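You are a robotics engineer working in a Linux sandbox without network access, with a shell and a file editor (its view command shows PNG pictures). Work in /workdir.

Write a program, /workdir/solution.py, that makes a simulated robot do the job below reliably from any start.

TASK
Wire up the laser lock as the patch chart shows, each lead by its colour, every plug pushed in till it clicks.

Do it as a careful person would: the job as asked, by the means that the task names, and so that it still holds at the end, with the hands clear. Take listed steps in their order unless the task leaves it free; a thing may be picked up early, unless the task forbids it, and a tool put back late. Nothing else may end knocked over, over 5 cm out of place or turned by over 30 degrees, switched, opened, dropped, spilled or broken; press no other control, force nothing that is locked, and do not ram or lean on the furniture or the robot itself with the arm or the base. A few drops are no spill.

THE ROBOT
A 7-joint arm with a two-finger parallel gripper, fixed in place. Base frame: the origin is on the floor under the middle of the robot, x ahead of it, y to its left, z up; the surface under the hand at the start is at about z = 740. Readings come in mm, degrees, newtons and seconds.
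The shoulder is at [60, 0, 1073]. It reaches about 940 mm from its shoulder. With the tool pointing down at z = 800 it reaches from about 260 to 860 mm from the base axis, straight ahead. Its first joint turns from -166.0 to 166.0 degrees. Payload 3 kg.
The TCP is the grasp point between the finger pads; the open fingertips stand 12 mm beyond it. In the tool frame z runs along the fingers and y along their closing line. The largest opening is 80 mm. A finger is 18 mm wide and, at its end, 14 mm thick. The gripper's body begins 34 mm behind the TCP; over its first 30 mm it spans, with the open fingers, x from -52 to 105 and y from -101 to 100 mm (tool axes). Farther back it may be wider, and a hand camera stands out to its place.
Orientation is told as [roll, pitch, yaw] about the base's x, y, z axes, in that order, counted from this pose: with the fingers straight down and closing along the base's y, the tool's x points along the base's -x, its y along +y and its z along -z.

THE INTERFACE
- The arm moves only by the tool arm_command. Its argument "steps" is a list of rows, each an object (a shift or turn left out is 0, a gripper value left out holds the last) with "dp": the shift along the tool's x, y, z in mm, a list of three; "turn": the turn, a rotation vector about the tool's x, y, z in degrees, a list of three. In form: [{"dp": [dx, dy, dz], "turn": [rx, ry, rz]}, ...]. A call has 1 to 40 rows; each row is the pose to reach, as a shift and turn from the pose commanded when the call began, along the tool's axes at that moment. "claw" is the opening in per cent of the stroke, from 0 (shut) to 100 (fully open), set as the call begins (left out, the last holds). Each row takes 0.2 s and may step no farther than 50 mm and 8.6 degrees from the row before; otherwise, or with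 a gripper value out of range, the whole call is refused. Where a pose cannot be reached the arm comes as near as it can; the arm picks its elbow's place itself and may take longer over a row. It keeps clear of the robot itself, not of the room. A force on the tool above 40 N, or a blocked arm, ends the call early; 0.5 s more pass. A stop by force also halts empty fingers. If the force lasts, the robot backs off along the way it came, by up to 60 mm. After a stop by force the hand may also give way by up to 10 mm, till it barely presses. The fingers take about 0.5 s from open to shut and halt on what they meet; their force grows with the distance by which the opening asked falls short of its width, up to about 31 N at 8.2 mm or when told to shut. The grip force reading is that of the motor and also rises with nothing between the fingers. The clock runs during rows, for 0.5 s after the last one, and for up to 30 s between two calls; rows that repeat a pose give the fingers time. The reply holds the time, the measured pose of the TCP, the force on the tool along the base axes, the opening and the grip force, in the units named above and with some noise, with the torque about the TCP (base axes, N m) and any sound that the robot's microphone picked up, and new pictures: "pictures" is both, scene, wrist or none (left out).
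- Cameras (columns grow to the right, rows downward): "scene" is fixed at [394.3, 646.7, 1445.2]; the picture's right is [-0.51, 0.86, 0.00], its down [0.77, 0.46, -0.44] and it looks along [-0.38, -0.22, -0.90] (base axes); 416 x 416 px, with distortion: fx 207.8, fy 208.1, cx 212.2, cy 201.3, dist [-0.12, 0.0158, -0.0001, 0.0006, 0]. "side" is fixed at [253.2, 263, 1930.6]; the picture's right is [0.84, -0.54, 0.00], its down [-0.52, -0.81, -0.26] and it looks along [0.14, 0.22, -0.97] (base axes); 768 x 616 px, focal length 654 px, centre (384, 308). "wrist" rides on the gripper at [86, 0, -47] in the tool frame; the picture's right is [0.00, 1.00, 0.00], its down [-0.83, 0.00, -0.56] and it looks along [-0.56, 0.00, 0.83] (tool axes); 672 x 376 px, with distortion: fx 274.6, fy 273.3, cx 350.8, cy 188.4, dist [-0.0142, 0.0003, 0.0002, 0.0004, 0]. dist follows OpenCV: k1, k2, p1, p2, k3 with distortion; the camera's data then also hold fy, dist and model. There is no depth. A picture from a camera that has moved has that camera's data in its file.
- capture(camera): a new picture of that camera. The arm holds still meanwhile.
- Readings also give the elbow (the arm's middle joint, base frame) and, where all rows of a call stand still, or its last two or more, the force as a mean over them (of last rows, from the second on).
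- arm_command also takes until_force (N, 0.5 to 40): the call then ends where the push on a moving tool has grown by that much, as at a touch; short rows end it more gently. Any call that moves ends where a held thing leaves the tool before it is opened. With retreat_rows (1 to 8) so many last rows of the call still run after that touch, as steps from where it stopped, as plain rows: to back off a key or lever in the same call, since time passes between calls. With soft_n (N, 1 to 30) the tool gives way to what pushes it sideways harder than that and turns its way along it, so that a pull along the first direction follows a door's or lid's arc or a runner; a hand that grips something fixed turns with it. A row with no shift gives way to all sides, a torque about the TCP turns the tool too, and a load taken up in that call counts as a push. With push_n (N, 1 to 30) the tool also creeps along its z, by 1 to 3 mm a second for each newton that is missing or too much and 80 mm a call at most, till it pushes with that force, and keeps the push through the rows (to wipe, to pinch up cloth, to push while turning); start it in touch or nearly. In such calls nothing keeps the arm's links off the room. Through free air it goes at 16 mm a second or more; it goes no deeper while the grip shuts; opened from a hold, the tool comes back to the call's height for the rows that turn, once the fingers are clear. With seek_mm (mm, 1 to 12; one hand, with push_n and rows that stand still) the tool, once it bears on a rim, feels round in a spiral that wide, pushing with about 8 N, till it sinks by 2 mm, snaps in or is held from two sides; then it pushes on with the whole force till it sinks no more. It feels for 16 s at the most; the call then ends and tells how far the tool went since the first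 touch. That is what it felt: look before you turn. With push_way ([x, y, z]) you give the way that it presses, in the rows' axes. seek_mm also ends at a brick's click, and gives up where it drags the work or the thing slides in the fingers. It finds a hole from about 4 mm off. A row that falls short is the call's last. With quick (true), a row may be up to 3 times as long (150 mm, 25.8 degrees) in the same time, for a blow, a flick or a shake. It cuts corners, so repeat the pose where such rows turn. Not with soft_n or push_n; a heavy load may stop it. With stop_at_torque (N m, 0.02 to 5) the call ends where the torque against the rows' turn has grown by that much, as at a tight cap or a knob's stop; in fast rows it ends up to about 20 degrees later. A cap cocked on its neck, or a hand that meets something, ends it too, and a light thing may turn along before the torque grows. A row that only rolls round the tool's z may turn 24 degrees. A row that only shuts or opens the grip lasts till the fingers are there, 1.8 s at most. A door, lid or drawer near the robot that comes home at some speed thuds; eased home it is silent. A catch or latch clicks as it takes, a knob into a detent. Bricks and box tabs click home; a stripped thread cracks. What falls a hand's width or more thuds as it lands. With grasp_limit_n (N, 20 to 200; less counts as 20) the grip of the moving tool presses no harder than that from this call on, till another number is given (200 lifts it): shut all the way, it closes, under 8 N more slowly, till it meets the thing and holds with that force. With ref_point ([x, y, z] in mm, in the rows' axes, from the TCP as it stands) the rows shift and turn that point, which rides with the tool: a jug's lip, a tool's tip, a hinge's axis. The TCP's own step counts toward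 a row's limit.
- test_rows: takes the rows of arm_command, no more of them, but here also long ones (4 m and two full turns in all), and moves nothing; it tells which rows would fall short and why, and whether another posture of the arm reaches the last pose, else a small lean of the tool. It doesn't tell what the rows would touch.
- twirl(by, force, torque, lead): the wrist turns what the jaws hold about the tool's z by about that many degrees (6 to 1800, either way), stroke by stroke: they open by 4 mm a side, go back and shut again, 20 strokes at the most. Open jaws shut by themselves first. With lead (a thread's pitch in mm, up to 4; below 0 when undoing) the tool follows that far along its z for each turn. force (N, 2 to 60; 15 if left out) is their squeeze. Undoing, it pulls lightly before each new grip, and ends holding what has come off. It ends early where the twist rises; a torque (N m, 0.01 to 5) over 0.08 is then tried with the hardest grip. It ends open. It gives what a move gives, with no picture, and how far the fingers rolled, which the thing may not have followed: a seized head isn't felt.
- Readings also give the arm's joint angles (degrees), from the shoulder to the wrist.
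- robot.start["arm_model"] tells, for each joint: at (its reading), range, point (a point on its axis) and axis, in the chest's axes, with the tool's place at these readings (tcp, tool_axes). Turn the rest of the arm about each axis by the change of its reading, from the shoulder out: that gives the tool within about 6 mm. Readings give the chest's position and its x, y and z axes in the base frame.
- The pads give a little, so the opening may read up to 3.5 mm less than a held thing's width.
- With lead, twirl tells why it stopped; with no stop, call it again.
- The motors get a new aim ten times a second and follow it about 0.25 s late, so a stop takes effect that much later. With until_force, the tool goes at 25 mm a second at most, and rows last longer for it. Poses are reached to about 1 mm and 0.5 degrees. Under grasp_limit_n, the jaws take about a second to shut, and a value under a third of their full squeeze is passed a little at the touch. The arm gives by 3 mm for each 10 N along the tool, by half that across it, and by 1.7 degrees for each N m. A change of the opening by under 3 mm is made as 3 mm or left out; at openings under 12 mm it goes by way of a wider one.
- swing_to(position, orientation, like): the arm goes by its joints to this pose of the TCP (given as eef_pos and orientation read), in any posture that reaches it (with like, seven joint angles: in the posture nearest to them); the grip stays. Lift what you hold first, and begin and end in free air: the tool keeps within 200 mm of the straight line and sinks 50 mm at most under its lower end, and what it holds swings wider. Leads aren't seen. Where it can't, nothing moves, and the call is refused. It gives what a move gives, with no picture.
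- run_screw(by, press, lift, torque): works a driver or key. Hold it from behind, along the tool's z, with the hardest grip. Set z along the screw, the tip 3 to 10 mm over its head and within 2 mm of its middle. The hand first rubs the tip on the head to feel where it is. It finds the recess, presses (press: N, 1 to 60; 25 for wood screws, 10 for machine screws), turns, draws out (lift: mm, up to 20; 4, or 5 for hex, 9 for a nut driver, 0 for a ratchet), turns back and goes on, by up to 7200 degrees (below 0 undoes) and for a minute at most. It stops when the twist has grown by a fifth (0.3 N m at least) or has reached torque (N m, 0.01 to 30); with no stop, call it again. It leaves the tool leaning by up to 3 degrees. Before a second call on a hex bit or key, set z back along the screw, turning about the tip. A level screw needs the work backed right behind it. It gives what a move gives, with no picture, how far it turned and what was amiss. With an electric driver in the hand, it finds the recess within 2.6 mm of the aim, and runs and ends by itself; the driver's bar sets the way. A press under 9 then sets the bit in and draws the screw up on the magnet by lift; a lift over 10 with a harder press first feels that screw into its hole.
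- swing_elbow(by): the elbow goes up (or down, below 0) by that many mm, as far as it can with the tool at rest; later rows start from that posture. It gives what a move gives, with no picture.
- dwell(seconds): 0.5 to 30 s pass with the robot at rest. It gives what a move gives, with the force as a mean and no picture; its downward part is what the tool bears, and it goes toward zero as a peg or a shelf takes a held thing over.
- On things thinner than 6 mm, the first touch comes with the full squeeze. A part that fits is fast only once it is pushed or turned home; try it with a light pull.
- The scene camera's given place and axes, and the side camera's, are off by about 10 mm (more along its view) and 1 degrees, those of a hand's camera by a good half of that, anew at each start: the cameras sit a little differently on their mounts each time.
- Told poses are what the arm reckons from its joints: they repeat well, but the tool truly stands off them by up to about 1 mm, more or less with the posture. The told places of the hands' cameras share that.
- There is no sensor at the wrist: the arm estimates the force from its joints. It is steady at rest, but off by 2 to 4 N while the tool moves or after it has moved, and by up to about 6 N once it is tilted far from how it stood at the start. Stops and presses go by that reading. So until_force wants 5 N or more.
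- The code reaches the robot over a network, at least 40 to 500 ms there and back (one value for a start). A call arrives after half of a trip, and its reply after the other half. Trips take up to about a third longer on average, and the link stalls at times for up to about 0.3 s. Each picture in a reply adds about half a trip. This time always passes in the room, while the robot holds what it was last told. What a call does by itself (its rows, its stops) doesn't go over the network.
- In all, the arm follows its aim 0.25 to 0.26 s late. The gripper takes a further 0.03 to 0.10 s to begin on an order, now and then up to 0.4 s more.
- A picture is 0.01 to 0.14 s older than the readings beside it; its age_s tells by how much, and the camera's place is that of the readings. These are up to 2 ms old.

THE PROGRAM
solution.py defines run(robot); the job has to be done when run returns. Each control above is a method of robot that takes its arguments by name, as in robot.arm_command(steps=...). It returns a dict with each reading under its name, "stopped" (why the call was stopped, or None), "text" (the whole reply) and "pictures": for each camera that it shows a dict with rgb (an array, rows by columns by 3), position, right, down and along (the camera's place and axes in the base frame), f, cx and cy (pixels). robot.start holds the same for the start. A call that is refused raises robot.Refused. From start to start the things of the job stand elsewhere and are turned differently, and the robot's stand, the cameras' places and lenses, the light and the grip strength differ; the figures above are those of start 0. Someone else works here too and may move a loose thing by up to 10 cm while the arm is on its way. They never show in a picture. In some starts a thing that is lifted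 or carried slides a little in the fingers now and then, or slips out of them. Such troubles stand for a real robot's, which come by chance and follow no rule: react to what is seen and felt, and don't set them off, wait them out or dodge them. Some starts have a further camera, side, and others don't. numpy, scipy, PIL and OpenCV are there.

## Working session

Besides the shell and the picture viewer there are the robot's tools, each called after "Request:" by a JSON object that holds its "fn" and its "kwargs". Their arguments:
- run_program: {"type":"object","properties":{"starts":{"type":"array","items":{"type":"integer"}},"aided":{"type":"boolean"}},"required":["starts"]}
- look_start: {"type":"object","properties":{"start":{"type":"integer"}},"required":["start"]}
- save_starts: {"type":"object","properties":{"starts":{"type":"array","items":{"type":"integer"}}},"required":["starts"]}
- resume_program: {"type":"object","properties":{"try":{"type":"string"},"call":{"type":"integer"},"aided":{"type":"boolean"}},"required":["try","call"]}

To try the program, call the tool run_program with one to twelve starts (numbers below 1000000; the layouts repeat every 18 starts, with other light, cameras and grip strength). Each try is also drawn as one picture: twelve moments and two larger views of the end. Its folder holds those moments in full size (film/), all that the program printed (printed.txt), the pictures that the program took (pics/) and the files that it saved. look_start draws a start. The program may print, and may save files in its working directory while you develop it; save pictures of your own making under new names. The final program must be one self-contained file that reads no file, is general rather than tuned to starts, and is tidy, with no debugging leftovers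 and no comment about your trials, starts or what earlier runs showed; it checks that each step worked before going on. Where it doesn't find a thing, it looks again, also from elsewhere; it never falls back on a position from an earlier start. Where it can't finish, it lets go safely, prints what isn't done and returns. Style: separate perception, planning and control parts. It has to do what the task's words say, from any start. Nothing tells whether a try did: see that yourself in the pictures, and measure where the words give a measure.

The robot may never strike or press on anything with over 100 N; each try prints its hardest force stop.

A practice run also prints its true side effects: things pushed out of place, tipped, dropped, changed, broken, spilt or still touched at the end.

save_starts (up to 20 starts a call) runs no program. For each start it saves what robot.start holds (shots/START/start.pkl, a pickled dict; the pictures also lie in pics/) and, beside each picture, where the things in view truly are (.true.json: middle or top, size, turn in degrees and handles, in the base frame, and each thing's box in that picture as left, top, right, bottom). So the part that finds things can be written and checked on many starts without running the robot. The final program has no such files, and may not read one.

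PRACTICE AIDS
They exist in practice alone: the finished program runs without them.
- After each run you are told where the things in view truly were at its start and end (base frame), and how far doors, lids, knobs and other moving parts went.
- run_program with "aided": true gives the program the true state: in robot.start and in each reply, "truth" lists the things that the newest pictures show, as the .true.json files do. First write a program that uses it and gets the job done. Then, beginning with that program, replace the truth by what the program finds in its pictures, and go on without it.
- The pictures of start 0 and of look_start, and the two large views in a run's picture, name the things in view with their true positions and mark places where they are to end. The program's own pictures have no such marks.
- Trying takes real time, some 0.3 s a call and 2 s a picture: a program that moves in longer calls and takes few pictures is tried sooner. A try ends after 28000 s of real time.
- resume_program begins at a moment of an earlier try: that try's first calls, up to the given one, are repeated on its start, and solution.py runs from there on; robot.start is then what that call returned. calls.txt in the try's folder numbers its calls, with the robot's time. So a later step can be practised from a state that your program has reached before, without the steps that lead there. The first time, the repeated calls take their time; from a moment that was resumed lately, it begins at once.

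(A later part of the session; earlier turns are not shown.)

Request:
{"fn": "run_program", "kwargs": {"starts": [149,150,151,152,153,154,155,156,157,158,159,160], "aided": true}}

```text
start 149: the program ran to its end; ended at 1403 s after 562 calls; force stops 0; side effects: lk red lead b is still touched; picture: runs/016_start149/film.png
truly, at the start (base frame, mm): red coaxial lead middle [642.0, -168.0, 743.0]; red plug middle [519.0, -42.0, 746.0], turned -135.0 degrees; red plug middle [764.0, -295.0, 746.0], turned 43.0 degrees; yellow coaxial lead middle [692.0, -135.0, 743.0]; yellow plug middle [548.0, -35.0, 746.0], turned 61.0 degrees; yellow plug middle [824.0, -252.0, 746.0], turned -132.0 degrees; green coaxial lead middle [377.0, 359.0, 743.0]; green plug middle [270.0, 499.0, 746.0], turned 42.0 degrees; green plug middle [481.0, 216.0, 746.0], turned -140.0 degrees; white coaxial lead middle [643.0, -61.0, 743.0]; white plug middle [521.0, 66.0, 746.0], turned 43.0 degrees; white plug middle [766.0, -187.0, 746.0], turned -133.0 degrees; blue coaxial lead middle [264.0, 192.0, 743.0]; blue plug middle [141.0, 318.0, 746.0], turned -135.0 degrees; blue plug middle [386.0, 65.0, 746.0], turned 43.0 degrees; purple coaxial lead middle [741.0, -16.0, 743.0]
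truly, at the end (base frame, mm): red coaxial lead middle [335.0, 261.0, 750.0]; red plug middle [389.0, 97.0, 747.0], turned -157.0 degrees; red plug middle [348.0, 417.0, 780.0], turned 146.0 degrees; yellow coaxial lead middle [691.0, -135.0, 743.0]; yellow plug middle [549.0, -32.0, 747.0], turned 34.0 degrees; yellow plug middle [824.0, -251.0, 747.0], turned -122.0 degrees; green coaxial lead middle [375.0, 356.0, 743.0]; green plug middle [269.0, 497.0, 747.0], turned -137.0 degrees; green plug middle [478.0, 212.0, 747.0], turned 38.0 degrees; white coaxial lead middle [508.0, 139.0, 759.0]; white plug middle [624.0, 141.0, 781.0], turned -40.0 degrees; white plug middle [536.0, 229.0, 780.0], turned 134.0 degrees; blue coaxial lead middle [579.0, 80.0, 759.0]; blue plug middle [565.0, 201.0, 780.0], turned -45.0 degrees; blue plug middle [690.0, 75.0, 780.0], turned -45.0 degrees; purple coaxial lead middle [669.0, -13.0, 755.0]
time cap
wall 3468 cpu 64

start 150: the program ran to its end; ended at 1404 s after 641 calls; force stops 0; side effects: lk red lead a is still touched; picture: runs/016_start150/film.png
truly, at the start (base frame, mm): red coaxial lead middle [466.0, 364.0, 743.0]; red plug middle [290.0, 366.0, 746.0], turned -90.0 degrees; red plug middle [642.0, 360.0, 746.0], turned 88.0 degrees; yellow coaxial lead middle [494.0, 479.0, 743.0]; yellow plug middle [327.0, 522.0, 746.0], turned -119.0 degrees; yellow plug middle [667.0, 494.0, 746.0], turned 99.0 degrees; green coaxial lead middle [-128.0, 582.0, 743.0]; green plug middle [-303.0, 602.0, 746.0], turned -97.0 degrees; green plug middle [47.0, 560.0, 746.0], turned 82.0 degrees; white coaxial lead middle [353.0, 543.0, 743.0]; white plug middle [178.0, 524.0, 746.0], turned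 -84.0 degrees; white plug middle [528.0, 560.0, 746.0], turned 95.0 degrees; blue coaxial lead middle [-91.0, 397.0, 743.0]; blue plug middle [-267.0, 389.0, 746.0], turned -87.0 degrees; blue plug middle [85.0, 403.0, 746.0], turned 91.0 degrees; purple coaxial lead middle [334.0, 439.0, 744.0]
truly, at the end (base frame, mm): red coaxial lead middle [-162.0, 389.0, 1009.0]; red plug middle [-148.0, 444.0, 1138.0], turned 119.0 degrees; red plug middle [-184.0, 380.0, 834.0], turned 89.0 degrees; yellow coaxial lead middle [492.0, 439.0, 743.0]; yellow plug middle [318.0, 453.0, 747.0], turned -102.0 degrees; yellow plug middle [661.0, 472.0, 747.0], turned 110.0 degrees; green coaxial lead middle [-143.0, 476.0, 743.0]; green plug middle [-268.0, 598.0, 747.0], turned -134.0 degrees; green plug middle [10.0, 393.0, 747.0], turned 76.0 degrees; white coaxial lead middle [193.0, 507.0, 762.0]; white plug middle [242.0, 591.0, 780.0], turned 177.0 degrees; white plug middle [118.0, 591.0, 780.0], turned -180.0 degrees; blue coaxial lead middle [250.0, 510.0, 757.0]; blue plug middle [158.0, 591.0, 780.0], turned -173.0 degrees; blue plug middle [335.0, 591.0, 780.0], turned -179.0 degrees; purple coaxial lead middle [382.0, 511.0, 758.0]
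time cap
wall 3511 cpu 81

start 151: the program ran to its end; ended at 1401 s after 597 calls; force stops 0; side effects: none; picture: runs/016_start151/film.png
truly, at the start (base frame, mm): red coaxial lead middle [455.0, 362.0, 743.0]; red plug middle [279.0, 354.0, 746.0], turned -87.0 degrees; red plug middle [631.0, 368.0, 746.0], turned 91.0 degrees; yellow coaxial lead middle [396.0, 416.0, 743.0]; yellow plug middle [220.0, 405.0, 746.0], turned 94.0 degrees; yellow plug middle [572.0, 429.0, 746.0], turned -85.0 degrees; green coaxial lead middle [44.0, 569.0, 743.0]; green plug middle [-130.0, 543.0, 746.0], turned -82.0 degrees; green plug middle [218.0, 594.0, 746.0], turned 97.0 degrees; white coaxial lead middle [311.0, 549.0, 743.0]; white plug middle [135.0, 537.0, 746.0], turned -86.0 degrees; white plug middle [487.0, 559.0, 746.0], turned 93.0 degrees; blue coaxial lead middle [-154.0, 429.0, 743.0]; blue plug middle [-326.0, 468.0, 746.0], turned -102.0 degrees; blue plug middle [18.0, 389.0, 746.0], turned 76.0 degrees; purple coaxial lead middle [481.0, 585.0, 743.0]
truly, at the end (base frame, mm): red coaxial lead middle [-52.0, 516.0, 760.0]; red plug middle [37.0, 591.0, 780.0], turned 178.0 degrees; red plug middle [-149.0, 591.0, 780.0], turned -179.0 degrees; yellow coaxial lead middle [-11.0, 474.0, 751.0]; yellow plug middle [151.0, 441.0, 747.0], turned -85.0 degrees; yellow plug middle [-109.0, 591.0, 780.0], turned -78.0 degrees; green coaxial lead middle [12.0, 511.0, 760.0]; green plug middle [77.0, 591.0, 780.0], turned 0.0 degrees; green plug middle [-15.0, 591.0, 780.0], turned 0.0 degrees; white coaxial lead middle [174.0, 503.0, 758.0]; white plug middle [117.0, 591.0, 780.0], turned -180.0 degrees; white plug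 middle [242.0, 591.0, 780.0], turned -176.0 degrees; blue coaxial lead middle [251.0, 510.0, 757.0]; blue plug middle [158.0, 591.0, 780.0], turned -179.0 degrees; blue plug middle [334.0, 591.0, 780.0], turned 178.0 degrees; purple coaxial lead middle [481.0, 585.0, 743.0]
time cap
wall 3395 cpu 79

start 152: the program ran to its end; ended at 904 s after 446 calls; force stops 0; side effects: none; picture: runs/016_start152/film.png
truly, at the start (base frame, mm): red coaxial lead middle [451.0, 134.0, 743.0]; red plug middle [326.0, 258.0, 746.0], turned -134.0 degrees; red plug middle [576.0, 10.0, 746.0], turned 44.0 degrees; yellow coaxial lead middle [629.0, 207.0, 743.0]; yellow plug middle [475.0, 292.0, 746.0], turned 62.0 degrees; yellow plug middle [784.0, 123.0, 746.0], turned -118.0 degrees; green coaxial lead middle [327.0, 523.0, 743.0]; green plug middle [180.0, 621.0, 746.0], turned -124.0 degrees; green plug middle [473.0, 425.0, 746.0], turned 56.0 degrees; white coaxial lead middle [452.0, 335.0, 743.0]; white plug middle [320.0, 449.0, 746.0], turned 60.0 degrees; white plug middle [555.0, 193.0, 746.0], turned -149.0 degrees; blue coaxial lead middle [126.0, 544.0, 743.0]; blue plug middle [12.0, 674.0, 746.0], turned -131.0 degrees; blue plug middle [239.0, 413.0, 746.0], turned 49.0 degrees; purple coaxial lead middle [407.0, 208.0, 743.0]
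truly, at the end (base frame, mm): red coaxial lead middle [220.0, 573.0, 758.0]; red plug middle [207.0, 700.0, 780.0], turned 135.0 degrees; red plug middle [338.0, 568.0, 780.0], turned 143.0 degrees; yellow coaxial lead middle [198.0, 581.0, 759.0]; yellow plug middle [273.0, 634.0, 780.0], turned -63.0 degrees; yellow plug middle [235.0, 672.0, 780.0], turned -47.0 degrees; green coaxial lead middle [274.0, 506.0, 760.0]; green plug middle [367.0, 540.0, 780.0], turned 135.0 degrees; green plug middle [301.0, 606.0, 780.0], turned 135.0 degrees; white coaxial lead middle [375.0, 407.0, 757.0]; white plug middle [483.0, 424.0, 780.0], turned 132.0 degrees; white plug middle [395.0, 512.0, 780.0], turned -45.0 degrees; blue coaxial lead middle [433.0, 358.0, 759.0]; blue plug middle [548.0, 358.0, 780.0], turned -44.0 degrees; blue plug middle [423.0, 483.0, 780.0], turned -46.0 degrees; purple coaxial lead middle [522.0, 272.0, 758.0]
filled 16
wall 2343 cpu 54

start 153: the program ran to its end; ended at 833 s after 391 calls; force stops 0; side effects: none; picture: runs/016_start153/film.png
truly, at the start (base frame, mm): red coaxial lead middle [500.0, 413.0, 743.0]; red plug middle [324.0, 404.0, 746.0], turned -87.0 degrees; red plug middle [676.0, 420.0, 746.0], turned 92.0 degrees; yellow coaxial lead middle [464.0, 479.0, 743.0]; yellow plug middle [288.0, 488.0, 746.0], turned 87.0 degrees; yellow plug middle [640.0, 473.0, 746.0], turned -92.0 degrees; green coaxial lead middle [-45.0, 601.0, 743.0]; green plug middle [-220.0, 613.0, 746.0], turned -94.0 degrees; green plug middle [128.0, 573.0, 746.0], turned 77.0 degrees; white coaxial lead middle [516.0, 528.0, 743.0]; white plug middle [339.0, 525.0, 746.0], turned -89.0 degrees; white plug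 middle [692.0, 529.0, 746.0], turned 90.0 degrees; blue coaxial lead middle [-29.0, 430.0, 743.0]; blue plug middle [-205.0, 437.0, 746.0], turned -92.0 degrees; blue plug middle [147.0, 421.0, 746.0], turned 87.0 degrees; purple coaxial lead middle [460.0, 593.0, 743.0]
truly, at the end (base frame, mm): red coaxial lead middle [0.0, 560.0, 760.0]; red plug middle [-99.0, 641.0, 780.0], turned 180.0 degrees; red plug middle [88.0, 641.0, 780.0], turned 176.0 degrees; yellow coaxial lead middle [-52.0, 556.0, 758.0]; yellow plug middle [-58.0, 641.0, 780.0], turned 0.0 degrees; yellow plug middle [-5.0, 641.0, 780.0], turned 0.0 degrees; green coaxial lead middle [70.0, 552.0, 758.0]; green plug middle [34.0, 641.0, 780.0], turned -2.0 degrees; green plug middle [127.0, 641.0, 780.0], turned -179.0 degrees; white coaxial lead middle [220.0, 554.0, 758.0]; white plug middle [292.0, 641.0, 780.0], turned 2.0 degrees; white plug middle [167.0, 641.0, 780.0], turned -169.0 degrees; blue coaxial lead middle [304.0, 560.0, 758.0]; blue plug middle [384.0, 641.0, 780.0], turned 167.0 degrees; blue plug middle [207.0, 641.0, 780.0], turned -1.0 degrees; purple coaxial lead middle [420.0, 560.0, 762.0]
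filled 16
wall 2130 cpu 53

start 154: the program ran to its end; ended at 812 s after 388 calls; force stops 0; side effects: none; picture: runs/016_start154/film.png
truly, at the start (base frame, mm): red coaxial lead middle [515.0, 336.0, 743.0]; red plug middle [339.0, 349.0, 746.0], turned -93.0 degrees; red plug middle [691.0, 322.0, 746.0], turned 85.0 degrees; yellow coaxial lead middle [590.0, 420.0, 743.0]; yellow plug middle [416.0, 393.0, 746.0], turned 98.0 degrees; yellow plug middle [765.0, 448.0, 746.0], turned -81.0 degrees; green coaxial lead middle [182.0, 499.0, 743.0]; green plug middle [9.0, 464.0, 746.0], turned -77.0 degrees; green plug middle [355.0, 537.0, 746.0], turned 103.0 degrees; white coaxial lead middle [434.0, 466.0, 745.0]; white plug middle [272.0, 535.0, 747.0], turned 73.0 degrees; white plug middle [594.0, 395.0, 746.0], turned -119.0 degrees; blue coaxial lead middle [95.0, 335.0, 743.0]; blue plug middle [-81.0, 343.0, 746.0], turned -92.0 degrees; blue plug middle [271.0, 326.0, 746.0], turned 86.0 degrees; purple coaxial lead middle [473.0, 503.0, 743.0]
truly, at the end (base frame, mm): red coaxial lead middle [44.0, 463.0, 760.0]; red plug middle [-48.0, 541.0, 780.0], turned 3.0 degrees; red plug middle [137.0, 541.0, 780.0], turned -180.0 degrees; yellow coaxial lead middle [2.0, 455.0, 759.0]; yellow plug middle [44.0, 541.0, 780.0], turned 174.0 degrees; yellow plug middle [-8.0, 541.0, 780.0], turned -178.0 degrees; green coaxial lead middle [134.0, 452.0, 758.0]; green plug middle [178.0, 541.0, 780.0], turned -180.0 degrees; green plug middle [84.0, 541.0, 780.0], turned 180.0 degrees; white coaxial lead middle [274.0, 453.0, 757.0]; white plug middle [217.0, 541.0, 780.0], turned -180.0 degrees; white plug middle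 [341.0, 541.0, 780.0], turned 179.0 degrees; blue coaxial lead middle [342.0, 461.0, 756.0]; blue plug middle [257.0, 541.0, 780.0], turned -180.0 degrees; blue plug middle [435.0, 541.0, 780.0], turned -179.0 degrees; purple coaxial lead middle [478.0, 461.0, 759.0]
filled 16
wall 2248 cpu 59

start 155: the program ran to its end; ended at 906 s after 448 calls; force stops 0; side effects: none; picture: runs/016_start155/film.png
truly, at the start (base frame, mm): red coaxial lead middle [371.0, -533.0, 743.0]; red plug middle [356.0, -357.0, 746.0], turned -174.0 degrees; red plug middle [385.0, -709.0, 746.0], turned 4.0 degrees; yellow coaxial lead middle [479.0, -588.0, 743.0]; yellow plug middle [490.0, -412.0, 746.0], turned -3.0 degrees; yellow plug middle [469.0, -764.0, 746.0], turned 178.0 degrees; green coaxial lead middle [536.0, -148.0, 743.0]; green plug middle [560.0, 27.0, 746.0], turned 178.0 degrees; green plug middle [497.0, -320.0, 746.0], turned -15.0 degrees; white coaxial lead middle [568.0, -451.0, 743.0]; white plug middle [572.0, -275.0, 746.0], turned 179.0 degrees; white plug middle [563.0, -627.0, 746.0], turned -2.0 degrees; blue coaxial lead middle [368.0, 35.0, 743.0]; blue plug middle [361.0, 211.0, 746.0], turned -179.0 degrees; blue plug middle [373.0, -141.0, 746.0], turned 1.0 degrees; purple coaxial lead middle [521.0, -493.0, 743.0]
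truly, at the end (base frame, mm): red coaxial lead middle [515.0, -48.0, 757.0]; red plug middle [591.0, 49.0, 780.0], turned -90.0 degrees; red plug middle [591.0, -137.0, 780.0], turned 96.0 degrees; yellow coaxial lead middle [499.0, -24.0, 759.0]; yellow plug middle [591.0, 9.0, 780.0], turned 89.0 degrees; yellow plug middle [591.0, -44.0, 780.0], turned 95.0 degrees; green coaxial lead middle [502.0, -120.0, 765.0]; green plug middle [591.0, -177.0, 780.0], turned -89.0 degrees; green plug middle [591.0, -84.0, 780.0], turned 91.0 degrees; white coaxial lead middle [568.0, -451.0, 743.0]; white plug middle [572.0, -275.0, 746.0], turned 179.0 degrees; white plug middle [563.0, -627.0, 746.0], turned -2.0 degrees; blue coaxial lead middle [510.0, -350.0, 757.0]; blue plug middle [591.0, -257.0, 780.0], turned 82.0 degrees; blue plug middle [591.0, -434.0, 780.0], turned 93.0 degrees; purple coaxial lead middle [510.0, -470.0, 761.0]
filled 14
wall 2217 cpu 59

start 156: the program ran to its end; ended at 1306 s after 596 calls; force stops 0; side effects: none; picture: runs/016_start156/film.png
truly, at the start (base frame, mm): red coaxial lead middle [553.0, 482.0, 743.0]; red plug middle [377.0, 496.0, 746.0], turned -94.0 degrees; red plug middle [728.0, 466.0, 746.0], turned 84.0 degrees; yellow coaxial lead middle [473.0, 426.0, 743.0]; yellow plug middle [297.0, 419.0, 746.0], turned 92.0 degrees; yellow plug middle [649.0, 434.0, 746.0], turned -87.0 degrees; green coaxial lead middle [-68.0, 592.0, 743.0]; green plug middle [-243.0, 612.0, 746.0], turned -97.0 degrees; green plug middle [107.0, 570.0, 746.0], turned 85.0 degrees; white coaxial lead middle [542.0, 558.0, 743.0]; white plug middle [367.0, 545.0, 746.0], turned -91.0 degrees; white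 plug middle [717.0, 574.0, 746.0], turned 94.0 degrees; blue coaxial lead middle [-37.0, 388.0, 743.0]; blue plug middle [-213.0, 397.0, 746.0], turned -92.0 degrees; blue plug middle [139.0, 377.0, 746.0], turned 86.0 degrees; purple coaxial lead middle [478.0, 552.0, 744.0]
truly, at the end (base frame, mm): red coaxial lead middle [1.0, 511.0, 760.0]; red plug middle [-98.0, 591.0, 780.0], turned -180.0 degrees; red plug middle [88.0, 591.0, 780.0], turned 156.0 degrees; yellow coaxial lead middle [-51.0, 506.0, 758.0]; yellow plug middle [-58.0, 591.0, 780.0], turned 0.0 degrees; yellow plug middle [-5.0, 591.0, 780.0], turned -1.0 degrees; green coaxial lead middle [70.0, 502.0, 765.0]; green plug middle [35.0, 591.0, 780.0], turned 0.0 degrees; green plug middle [128.0, 591.0, 780.0], turned -3.0 degrees; white coaxial lead middle [545.0, 545.0, 743.0]; white plug middle [371.0, 540.0, 747.0], turned -44.0 degrees; white plug middle [719.0, 571.0, 747.0], turned 53.0 degrees; blue coaxial lead middle [305.0, 510.0, 758.0]; blue plug middle [385.0, 591.0, 780.0], turned 180.0 degrees; blue plug middle [208.0, 591.0, 780.0], turned -1.0 degrees; purple coaxial lead middle [433.0, 511.0, 760.0]
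filled 14
wall 2935 cpu 98

start 157: the program ran to its end; ended at 1401 s after 572 calls; force stops 0; side effects: none; picture: runs/016_start157/film.png
truly, at the start (base frame, mm): red coaxial lead middle [520.0, -38.0, 743.0]; red plug middle [402.0, 92.0, 746.0], turned -137.0 degrees; red plug middle [638.0, -170.0, 746.0], turned 41.0 degrees; yellow coaxial lead middle [583.0, 138.0, 743.0]; yellow plug middle [466.0, 270.0, 746.0], turned 42.0 degrees; yellow plug middle [702.0, 8.0, 746.0], turned -137.0 degrees; green coaxial lead middle [270.0, 455.0, 743.0]; green plug middle [133.0, 566.0, 746.0], turned 58.0 degrees; green plug middle [389.0, 326.0, 746.0], turned -138.0 degrees; white coaxial lead middle [603.0, 0.0, 743.0]; white plug middle [482.0, 128.0, 746.0], turned -137.0 degrees; white plug middle [723.0, -129.0, 746.0], turned 42.0 degrees; blue coaxial lead middle [145.0, 305.0, 743.0]; blue plug middle [14.0, 423.0, 746.0], turned -131.0 degrees; blue plug middle [275.0, 186.0, 746.0], turned 47.0 degrees; purple coaxial lead middle [695.0, 52.0, 743.0]
truly, at the end (base frame, mm): red coaxial lead middle [292.0, 361.0, 758.0]; red plug middle [278.0, 488.0, 780.0], turned 135.0 degrees; red plug middle [409.0, 356.0, 780.0], turned -43.0 degrees; yellow coaxial lead middle [298.0, 309.0, 750.0]; yellow plug middle [364.0, 148.0, 747.0], turned -156.0 degrees; yellow plug middle [306.0, 459.0, 780.0], turned 126.0 degrees; green coaxial lead middle [357.0, 289.0, 761.0]; green plug middle [372.0, 394.0, 780.0], turned -76.0 degrees; green plug middle [437.0, 328.0, 780.0], turned -46.0 degrees; white coaxial lead middle [442.0, 199.0, 758.0]; white plug middle [554.0, 212.0, 780.0], turned 135.0 degrees; white plug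 middle [466.0, 300.0, 780.0], turned -35.0 degrees; blue coaxial lead middle [505.0, 146.0, 757.0]; blue plug middle [619.0, 146.0, 780.0], turned 135.0 degrees; blue plug middle [494.0, 271.0, 780.0], turned -44.0 degrees; purple coaxial lead middle [597.0, 56.0, 759.0]
time cap
wall 3434 cpu 66

start 158: the program ran to its end; ended at 1085 s after 519 calls; force stops 0; side effects: none; picture: runs/016_start158/film.png
truly, at the start (base frame, mm): red coaxial lead middle [467.0, 132.0, 743.0]; red plug middle [339.0, 253.0, 746.0], turned -133.0 degrees; red plug middle [594.0, 10.0, 746.0], turned 45.0 degrees; yellow coaxial lead middle [662.0, 218.0, 743.0]; yellow plug middle [550.0, 353.0, 746.0], turned 46.0 degrees; yellow plug middle [772.0, 81.0, 746.0], turned -139.0 degrees; green coaxial lead middle [255.0, 662.0, 743.0]; green plug middle [148.0, 802.0, 746.0], turned -143.0 degrees; green plug middle [362.0, 522.0, 746.0], turned 36.0 degrees; white coaxial lead middle [607.0, 289.0, 744.0]; white plug middle [471.0, 399.0, 746.0], turned -135.0 degrees; white plug middle [737.0, 174.0, 746.0], turned 41.0 degrees; blue coaxial lead middle [204.0, 421.0, 743.0]; blue plug middle [62.0, 525.0, 746.0], turned -126.0 degrees; blue plug middle [345.0, 315.0, 746.0], turned 53.0 degrees; purple coaxial lead middle [528.0, 334.0, 744.0]
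truly, at the end (base frame, mm): red coaxial lead middle [220.0, 574.0, 757.0]; red plug middle [207.0, 700.0, 780.0], turned 135.0 degrees; red plug middle [338.0, 568.0, 780.0], turned 138.0 degrees; yellow coaxial lead middle [180.0, 607.0, 759.0]; yellow plug middle [273.0, 634.0, 780.0], turned -45.0 degrees; yellow plug middle [235.0, 672.0, 780.0], turned 133.0 degrees; green coaxial lead middle [277.0, 503.0, 759.0]; green plug middle [367.0, 540.0, 780.0], turned 134.0 degrees; green plug middle [301.0, 606.0, 780.0], turned 135.0 degrees; white coaxial lead middle [376.0, 406.0, 758.0]; white plug middle [483.0, 424.0, 780.0], turned 135.0 degrees; white plug middle [395.0, 512.0, 780.0], turned 136.0 degrees; blue coaxial lead middle [433.0, 359.0, 756.0]; blue plug middle [548.0, 358.0, 779.0], turned 147.0 degrees; blue plug middle [423.0, 484.0, 780.0], turned -45.0 degrees; purple coaxial lead middle [521.0, 271.0, 758.0]
filled 16
wall 2641 cpu 57

start 159: the program ran to its end; ended at 990 s after 476 calls; force stops 0; side effects: none; picture: runs/016_start159/film.png
truly, at the start (base frame, mm): red coaxial lead middle [449.0, 390.0, 743.0]; red plug middle [273.0, 383.0, 746.0], turned -87.0 degrees; red plug middle [625.0, 396.0, 746.0], turned 91.0 degrees; yellow coaxial lead middle [511.0, 417.0, 743.0]; yellow plug middle [335.0, 423.0, 746.0], turned 88.0 degrees; yellow plug middle [687.0, 412.0, 746.0], turned -91.0 degrees; green coaxial lead middle [-9.0, 583.0, 743.0]; green plug middle [-185.0, 591.0, 746.0], turned -91.0 degrees; green plug middle [167.0, 573.0, 746.0], turned 86.0 degrees; white coaxial lead middle [504.0, 514.0, 743.0]; white plug middle [336.0, 461.0, 746.0], turned -73.0 degrees; white plug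 middle [672.0, 566.0, 746.0], turned 106.0 degrees; blue coaxial lead middle [-62.0, 404.0, 743.0]; blue plug middle [-232.0, 447.0, 746.0], turned -102.0 degrees; blue plug middle [110.0, 367.0, 746.0], turned 83.0 degrees; purple coaxial lead middle [511.0, 566.0, 743.0]
truly, at the end (base frame, mm): red coaxial lead middle [0.0, 511.0, 757.0]; red plug middle [-98.0, 591.0, 780.0], turned -180.0 degrees; red plug middle [87.0, 591.0, 780.0], turned -178.0 degrees; yellow coaxial lead middle [-28.0, 499.0, 759.0]; yellow plug middle [-5.0, 591.0, 780.0], turned 1.0 degrees; yellow plug middle [-59.0, 591.0, 780.0], turned -180.0 degrees; green coaxial lead middle [69.0, 503.0, 764.0]; green plug middle [128.0, 591.0, 780.0], turned 174.0 degrees; green plug middle [34.0, 591.0, 780.0], turned -180.0 degrees; white coaxial lead middle [226.0, 503.0, 758.0]; white plug middle [167.0, 591.0, 780.0], turned 180.0 degrees; white plug middle [291.0, 591.0, 780.0], turned -176.0 degrees; blue coaxial lead middle [300.0, 511.0, 756.0]; blue plug middle [207.0, 591.0, 780.0], turned 127.0 degrees; blue plug middle [385.0, 591.0, 780.0], turned -179.0 degrees; purple coaxial lead middle [427.0, 511.0, 759.0]
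filled 16
wall 2403 cpu 57

start 160: the program ran to its end; ended at 1014 s after 514 calls; force stops 0; side effects: none; picture: runs/016_start160/film.png
truly, at the start (base frame, mm): red coaxial lead middle [501.0, 416.0, 743.0]; red plug middle [325.0, 411.0, 746.0], turned -88.0 degrees; red plug middle [678.0, 419.0, 746.0], turned 90.0 degrees; yellow coaxial lead middle [479.0, 475.0, 743.0]; yellow plug middle [303.0, 466.0, 746.0], turned 93.0 degrees; yellow plug middle [655.0, 486.0, 746.0], turned -86.0 degrees; green coaxial lead middle [-42.0, 588.0, 743.0]; green plug middle [-217.0, 585.0, 746.0], turned -93.0 degrees; green plug middle [132.0, 610.0, 746.0], turned 105.0 degrees; white coaxial lead middle [396.0, 617.0, 743.0]; white plug middle [224.0, 583.0, 746.0], turned -79.0 degrees; white plug middle [570.0, 647.0, 746.0], turned 97.0 degrees; blue coaxial lead middle [-19.0, 415.0, 743.0]; blue plug middle [-196.0, 413.0, 746.0], turned -89.0 degrees; blue plug middle [157.0, 415.0, 746.0], turned 89.0 degrees; purple coaxial lead middle [529.0, 610.0, 744.0]
truly, at the end (base frame, mm): red coaxial lead middle [0.0, 561.0, 758.0]; red plug middle [-98.0, 641.0, 780.0], turned -180.0 degrees; red plug middle [87.0, 641.0, 780.0], turned -178.0 degrees; yellow coaxial lead middle [-30.0, 549.0, 759.0]; yellow plug middle [-5.0, 641.0, 780.0], turned 3.0 degrees; yellow plug middle [-59.0, 641.0, 780.0], turned 168.0 degrees; green coaxial lead middle [65.0, 556.0, 764.0]; green plug middle [128.0, 641.0, 780.0], turned -2.0 degrees; green plug middle [34.0, 641.0, 780.0], turned 1.0 degrees; white coaxial lead middle [221.0, 554.0, 758.0]; white plug middle [167.0, 641.0, 780.0], turned 180.0 degrees; white plug middle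 [292.0, 641.0, 780.0], turned -180.0 degrees; blue coaxial lead middle [294.0, 559.0, 758.0]; blue plug middle [207.0, 641.0, 780.0], turned 179.0 degrees; blue plug middle [385.0, 641.0, 780.0], turned -180.0 degrees; purple coaxial lead middle [419.0, 561.0, 761.0]
filled 14
wall 2516 cpu 74
```

```bash
cd /workdir && ls && wc -l src/*.py
```

```text
base.py
build.sh
cl.py
common.py
core.py
corr0.npy
cs.py
data.py
devtail.py
ed.py
frames.pkl
geo.py
kin.py
logs.py
mont.py
old_core.py
pics
pl.py
runs
shots
solution.py
src
src_014
start0
t1.py
t10.py
t11.py
t12.py
t13.py
t14.py
t15.py
t16.py
t17.py
t18.py
t19.py
t2.py
t20.py
t21.py
t22.py
t23.py
t24.py
t24b.py
t25.py
t26.py
t27.py
t28.py
t29.py
t3.py
t30.py
t4.py
t5.py
t6.py
t7.py
t8.py
t9.py
top.py
v
vw.py
  127 src/00_head.py
  212 src/10_camera.py
  222 src/20_plugs.py
  159 src/30_kin.py
  357 src/40_plan.py
  120 src/50_arm.py
  367 src/60_job.py
 1564 total
```

```bash
cd /workdir && cat src/00_head.py src/10_camera.py
```

```text
"""Wire up the laser lock: eight coloured leads into the sixteen sockets of two boxes.

Apart from the first search for the boxes, everything is reckoned in the bench frame:
u runs along the front panels from the first socket, v runs into the panels and h is the
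height over the table, all in mm.  A hand pose is [u, v, h, yaw, tilt, roll]: yaw is the
heading of the hand (90 faces the panels) and tilt leans the fingers toward that heading.
"""
import re
from collections import namedtuple
from functools import lru_cache, partial
from itertools import islice, product

import cv2
import numpy as np
from scipy import fft
from scipy.optimize import least_squares
from scipy.spatial import KDTree
from scipy.spatial.transform import Rotation

# ======================================================================================
# The job and the shapes of its parts
# ======================================================================================

SOCKETS = {                                     # name: place along the panels
    "DETECTOR OUT": 0, "DETECTOR MON": 40, "SCOPE X": 93, "SCOPE Y": 133,
    "MIXER SIG": 186, "MIXER MON": 226, "MIXER REF": 266, "MIXER ERR": 306,
    "CLOCK REF": 390, "CLOCK MOD": 430, "SERVO IN": 483, "SERVO FAST": 523,
    "SERVO SLOW": 563, "LASER MOD": 616, "LASER CUR": 656, "LASER PZT": 696}
CHART = {
    "red": ("DETECTOR OUT", "MIXER SIG"), "yellow": ("DETECTOR MON", "SCOPE X"),
    "green": ("MIXER MON", "SCOPE Y"), "white": ("CLOCK REF", "MIXER REF"),
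    "blue": ("MIXER ERR", "SERVO IN"), "purple": ("CLOCK MOD", "LASER MOD"),
    "orange": ("SERVO FAST", "LASER CUR"), "black": ("SERVO SLOW", "LASER PZT")}
COLOURS = list(CHART)
PAIRS = {colour: [list(SOCKETS).index(name) for name in names] for colour, names in CHART.items()}
SOCKET_U = np.array(list(SOCKETS.values()), float)
SOCKET_H = 39.9
BOXES = np.array([[-36, -2, 0], [732, 134, 105]], float)    # corners of both boxes together
SHOULDER_H = 333                                # the robot's foot is about level with the table

# A plug's axis is measured from the line between its coloured body and its metal sleeve.
PLUG_R = 6.5
BOOT, BODY = (-24, -16, 2.5, 3.5), (-16, 0, PLUG_R, PLUG_R)     # from, to, radius, radius
SLEEVE, PIN = (0, 12, 5.6, 5.6), (12, 22, 2.4, 2.4)
SEATED = 12.5                                   # that line's distance from the panel when home


# ======================================================================================
# Geometry
# ======================================================================================

UP = np.array([0.0, 0.0, 1.0])
FINGERS_DOWN = np.diag([-1.0, 1.0, -1.0])


def heading(yaw, pitch=0.0):
    """Unit vector with this yaw and pitch in degrees."""
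    a, b = np.radians([yaw, pitch])
    return np.array([np.cos(a) * np.cos(b), np.sin(a) * np.cos(b), np.sin(b)])


def bearing(vector):
    return np.degrees(np.arctan2(vector[1], vector[0]))


def near_angle(angle, reference):
    """The same angle, within half a turn of the reference."""
    return reference + (angle - reference + 180) % 360 - 180


def hand_axes(pose):
    """Tool axes (as columns) of one hand pose or of many."""
    angles = np.asarray(pose)[..., 3:] * [1, -1, 1]
    return Rotation.from_euler("ZYX", angles, degrees=True).as_matrix() @ FINGERS_DOWN


def hand_pose(position, axes, yaw=90.0):
    """The pose with these tool axes whose yaw is nearest to the given one."""
    z, y, x = Rotation.from_matrix(axes @ FINGERS_DOWN).as_euler("ZYX", degrees=True)
    return np.array([*position, near_angle(z, yaw), -y, x])


def shifted(pose, by):
    return np.r_[pose[:3] + by, pose[3:]]


def at_height(pose, h):
    return np.r_[pose[:2], h, pose[3:]]


def spread(corners, step=40.0, turn=7.0, ramp=1):
    """Poses along a polyline at most a step and a turn apart, easing in and out over `ramp` of them."""
    corners = np.asarray(corners, float)
    legs = np.diff(corners, axis=0)
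    cost = np.maximum(np.linalg.norm(legs[:, :3], axis=1) / step, np.linalg.norm(legs[:, 3:], axis=1) / turn)
    marks = np.r_[0, np.cumsum(cost + 1e-6)]
    n = int(np.ceil(marks[-1])) + ramp - 1
    speed = np.minimum(np.minimum(np.arange(n) + 1, n - np.arange(n)), ramp)
    done = np.cumsum(speed) / speed.sum() * marks[-1]
    return np.stack([np.interp(done, marks, column) for column in corners.T], axis=1)


def box_distance(points, box):
    """Signed distance from points to an upright box given by two corners."""
    out = np.maximum(box[0] - points, points - box[1])
    return np.linalg.norm(np.maximum(out, 0), axis=-1) + np.minimum(out.max(axis=-1), 0)


def orthonormal(matrix):
    u, _, vt = np.linalg.svd(matrix)
    return u @ vt


class Frame:
    """A level frame, placed in the robot's base frame."""

    def __init__(self, origin=(0, 0, 0), yaw=0.0):
        self.origin, self.yaw = np.array(origin, float), yaw
        self.axes = Rotation.from_euler("z", yaw, degrees=True).as_matrix()

    def local(self, points):
        return (np.asarray(points) - self.origin) @ self.axes

    def base(self, points):
        return np.asarray(points) @ self.axes.T + self.origin


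# ======================================================================================
# Perception: cameras and boxes
# ======================================================================================

class View:
    """A picture with its camera's place in a frame; `mount` corrects that place in the camera's axes."""

    def __init__(self, picture, frame, mount=np.zeros(6)):
        told = frame.axes.T @ orthonormal(np.array([picture[k] for k in ("right", "down", "along")]).T)
        self.rgb = picture["rgb"]
        self.eye = frame.local(picture["position"]) + told @ mount[:3]
        self.axes = told @ Rotation.from_rotvec(mount[3:], degrees=True).as_matrix()
        self.lens = np.array([[picture["f"], 0, picture["cx"]],
                              [0, picture.get("fy", picture["f"]), picture["cy"]], [0, 0, 1]])
        self.dist = np.array(picture.get("dist", np.zeros(5)), float)

    def project(self, points):
        """Pixels of points; those far outside the view come out negative."""
        q = (np.asarray(points, float) - self.eye) @ self.axes
        depth = np.maximum(q[..., 2], 1e-3)
        x, y = q[..., 0] / depth, q[..., 1] / depth
        k1, k2, p1, p2, k3 = self.dist
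        r2 = x * x + y * y
        gain = 1 + r2 * (k1 + r2 * (k2 + r2 * k3))
        pixels = np.stack([x * gain + 2 * p1 * x * y + p2 * (r2 + 2 * x * x),
                           y * gain + p1 * (r2 + 2 * y * y) + 2 * p2 * x * y], axis=-1)
        return np.where(r2[..., None] < 5, pixels * self.lens.diagonal()[:2] + self.lens[:2, 2], -100.0)

    def shows(self, points, margin=0):
        pixels = self.project(points)
        return ((pixels >= margin) & (pixels < np.array(self.rgb.shape[1::-1]) - 1 - margin)).all(axis=-1)

    def rays(self, pixels):
        flat = cv2.undistortPoints(np.reshape(pixels, (-1, 1, 2)).astype(float), self.lens, self.dist)[:, 0]
        return np.c_[flat, np.ones(len(flat))] @ self.axes.T

    def at_level(self, pixels, h):
        """The points at height h that these pixels show."""
        rays = self.rays(pixels)
        return self.eye + rays * ((h - self.eye[2]) / np.minimum(rays[:, 2], -1e-3))[:, None]

    def sample(self, points, image=None):
        """The picture (or an image of its size) at a grid of points."""
        pixels = self.project(points).astype(np.float32)
        return cv2.remap(self.rgb if image is None else image, pixels, None, cv2.INTER_LINEAR)


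def grid(corner, across, down, columns, rows):
    x, y = np.meshgrid(np.arange(columns), np.arange(rows))
    return np.asarray(corner, float) + x[..., None] * np.asarray(across) + y[..., None] * np.asarray(down)


def blur(image, sigma):
    return cv2.GaussianBlur(image, (0, 0), sigma)


def detail(image, mask, sigma):
    """An image less its local mean within a mask."""
    return (image - blur(image * mask, sigma) / (blur(mask, sigma) + 1e-6)) * mask


def lid_pattern():
    """Light and dark of the boxes' tops at 1 mm a pixel, with its middle at u = 348, v = 66."""
    pattern, mask = np.zeros((2, 180, 820), np.float32)

    def paint(image, u0, u1, v0, v1, shade):
        image[int(v0 + 24):int(v1 + 24), int(u0 + 62):int(u1 + 62)] = shade

    paint(mask, -33, 729, 2, 131, 1)
    paint(pattern, 343, 353, 0, 133, -0.8)                          # gap between the boxes
    for box in (0, 390):
        paint(pattern, box - 26, box + 332, 6, 34, 0.25)            # white strip
        paint(pattern, box - 26, box + 332, 34, 57, -0.55)          # blue strip
        for vent in range(box + 21, box + 301, 20):
            paint(pattern, vent, vent + 4, 76, 120, -0.8)
    for u in SOCKET_U:                                              # lettering
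        paint(pattern, u - 15, u + 15, 15, 26, -0.1)
    for u, width in ((20, 78), (113, 72), (246, 68), (410, 74), (523, 74), (656, 70)):
        paint(pattern, u - width / 2, u + width / 2, 38, 53, -0.1)
    pattern = detail(blur(pattern, 2.5), mask, 16)
    return pattern / np.sqrt((pattern ** 2).sum() * mask.sum())


def guess_benches(views, table_z):
    """Rough bench frames with their scores, the best first, from the boxes' tops in views of the base frame."""
    size, cell, half = 560, 4.0, 110
    corner = np.array([200 - size * cell / 2, -size * cell / 2, table_z + BOXES[1, 2]])
    points = grid(corner, [cell / 2, 0, 0], [0, cell / 2, 0], 2 * size, 2 * size)
    spectra = []
    for view in views:
        top, seen = (cv2.resize(image.astype(np.float32), (size, size), interpolation=cv2.INTER_AREA)
                     for image in (view.sample(points)[..., :2].mean(axis=2), view.shows(points)))
        top = detail(np.log(top + 12), (seen > 0.99).astype(np.float32), 4)
        spectra.append(fft.rfft2(top / np.sqrt(blur(top * top, 8) + 0.05 ** 2)))
    pattern, found = lid_pattern(), []
    for yaw in np.arange(-180, 180, 1.5):
        turn = Frame(yaw=yaw).axes
        warp = np.c_[turn[:2, :2].T * cell, [410, 90] - turn[:2, :2].T @ [half * cell, half * cell]]
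        kernel = cv2.warpAffine(pattern, warp, (2 * half + 1,) * 2, flags=cv2.INTER_LINEAR | cv2.WARP_INVERSE_MAP)
        kernel = np.conj(fft.rfft2(kernel * cell ** 2, (size, size)))
        for spectrum in spectra:
            match = fft.irfft2(spectrum * kernel, (size, size))
            row, column = np.unravel_index(match.argmax(), match.shape)
            middle = corner[:2] + ((np.array([column, row]) + half) % size + 0.25) * cell
            found.append((match.max(), Frame(np.r_[middle, table_z] - turn @ [348, 66, 0], yaw)))
    guesses = []
    for score, frame in sorted(found, key=lambda item: -item[0]):
        u, v, _ = frame.local([0, 0, 0])
        in_reach = -250 < u < 950 and -900 < v < -350
        if in_reach and all(abs(near_angle(frame.yaw - other.yaw, 0)) > 8 for _, other in guesses):
            guesses.append((score, frame))
    return guesses[:2]


def socket_holes(view, band):
    """Pixels of the dark round holes that the panels show within `band` mm of the sockets' height."""
    cell, reach = 0.5, 16
    points = grid([-70, 0, SOCKET_H + band + 9], [cell, 0, 0], [0, 0, -cell], 1680, int((2 * band + 18) / cell))
    grey = blur(view.sample(points).astype(np.float32).mean(axis=2), 1)
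    y, x = np.mgrid[-reach:reach + 1, -reach:reach + 1] * cell
    r = np.hypot(x, y)
    hole, rim = r < 2.8, (r > 4.3) & (r < 7.5)
    score = cv2.filter2D(np.log(grey + 5), -1, (rim / rim.sum() - hole / hole.sum()).astype(np.float32))
    peaks = (score == cv2.dilate(score, np.ones((31, 31)))) & (score > 0.45)
    found = []
    for row, column in np.argwhere(peaks[reach:-reach, reach:-reach]):
        patch = grey[row:row + 2 * reach + 1, column:column + 2 * reach + 1]
        dark, light = patch[r < 1.5].mean(), np.median(patch[(r > 4) & (r < 5.5)])
        if patch[(r > 5) & (r < 8)].min() < max(0.45 * light, 0.7 * dark + 0.3 * light) or dark > 0.7 * light:
            continue
        weight = np.clip(((dark + light) / 2 - patch) / (light - dark) * 2 + 0.5, 0, 1) * (r < 5)
        offset = np.array([(weight * x).sum(), 0, -(weight * y).sum()]) / weight.sum()
        found.append(points[row + reach, column + reach] + offset)
    return view.project(np.reshape(found, (-1, 3)))


def match_socket_row(pictures, frame):
    """A calibration that roughly puts the sockets on the holes in these pictures, or None if there is none nearby."""
    holes = [(picture, socket_holes(View(picture, frame), 42)) for picture in pictures]
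    best, least = None, 7.0
    for depth, yaw in product(np.arange(-24, 25, 3), np.arange(-4, 4.1, 0.5)):
        mount = np.array([0, 0, depth, 0, 0, 0], float)
        spots = np.vstack([View(picture, frame, mount).at_level(pixels, SOCKET_H)[:, :2]
                           for picture, pixels in holes if len(pixels)] + [np.zeros((0, 2))])
        row = SOCKET_U[:, None] * heading(yaw)[:2]
        shifts = (spots[:, None] - row).reshape(-1, 2)
        for shift in shifts[np.linalg.norm(shifts + row[8] - [SOCKET_U[8], 0], axis=1) < 55]:
            miss = np.linalg.norm(spots[:, None] - shift - row, axis=2).min(axis=1)
            votes = np.exp(-(miss / 5) ** 2).sum()
            if votes > least:
                best, least = Calibration(Frame(frame.base([*shift, 0]), frame.yaw + yaw), mount), votes
    return best


class Calibration:
    """The bench frame, the sockets' places and the hand camera's mount, fitted to pictures of the sockets."""

    SPREAD = np.array([6, 6, 10, 0.7, 0.7, 0.7, 30, 30, 2, 3, 4, 4, 1])

    def __init__(self, frame, mount):
        self.first_frame, self.pictures = frame, []
        self.values, self.sightings = np.r_[mount, np.zeros(7)], []
        self.mount, self.frame, self.sockets = self._unpack(self.values)

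    def _unpack(self, values):
        """Mount (6), shift and turn of the frame (4), shift and turn of the second box (3)."""
        frame = Frame(self.first_frame.base(values[6:9]), self.first_frame.yaw + values[9])
        sockets = np.c_[SOCKET_U, np.zeros(16), np.full(16, SOCKET_H)]
        sockets[8:, 0] += values[10]
        sockets[8:, 1] += values[11] + np.radians(values[12]) * (SOCKET_U[8:] - SOCKET_U[8:].mean())
        return values[:6], frame, sockets

    def _sight(self, picture):
        view = self.view(picture)
        pixels = socket_holes(view, 9)
        if not len(pixels):
            return picture, np.zeros(0, int), np.zeros((0, 2))
        rays = view.rays(pixels)
        miss = np.abs((view.eye[0] - rays[:, 0] * view.eye[1] / rays[:, 1])[:, None] - self.sockets[:, 0])
        near = miss.min(axis=1) < 10
        return picture, miss.argmin(axis=1)[near], pixels[near]

    def _errors(self, values):
        mount, frame, sockets = self._unpack(values)
        return np.concatenate([(View(picture, frame, mount).project(sockets[which]) - pixels).ravel()
                               for picture, which, pixels in self.sightings] + [0.3 * values / self.SPREAD])

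    def _solve(self):
        self.values = least_squares(self._errors, self.values, loss="soft_l1", f_scale=0.3, x_scale=self.SPREAD).x
        self.mount, self.frame, self.sockets = self._unpack(self.values)

    def add(self, pictures):
        self.pictures += pictures
        self.sightings += [self._sight(picture) for picture in pictures]
        self._solve()

    def finish(self):
        """Find the holes anew with the fitted values; tell whether the fit is sound."""
        self.sightings = [self._sight(picture) for picture in self.pictures]
        self._solve()
        errors = np.abs(self._errors(self.values)[:-13])
        return len(errors) > 70 and np.percentile(errors, 75) < 0.8

    def view(self, picture):
        return View(picture, self.frame, self.mount)

    def open_sockets(self, picture):
        """The sockets whose holes a picture shows."""
        _, which, pixels = self._sight(picture)
        return set(which[np.linalg.norm(self.view(picture).project(self.sockets[which]) - pixels, axis=1) < 4].tolist())
```

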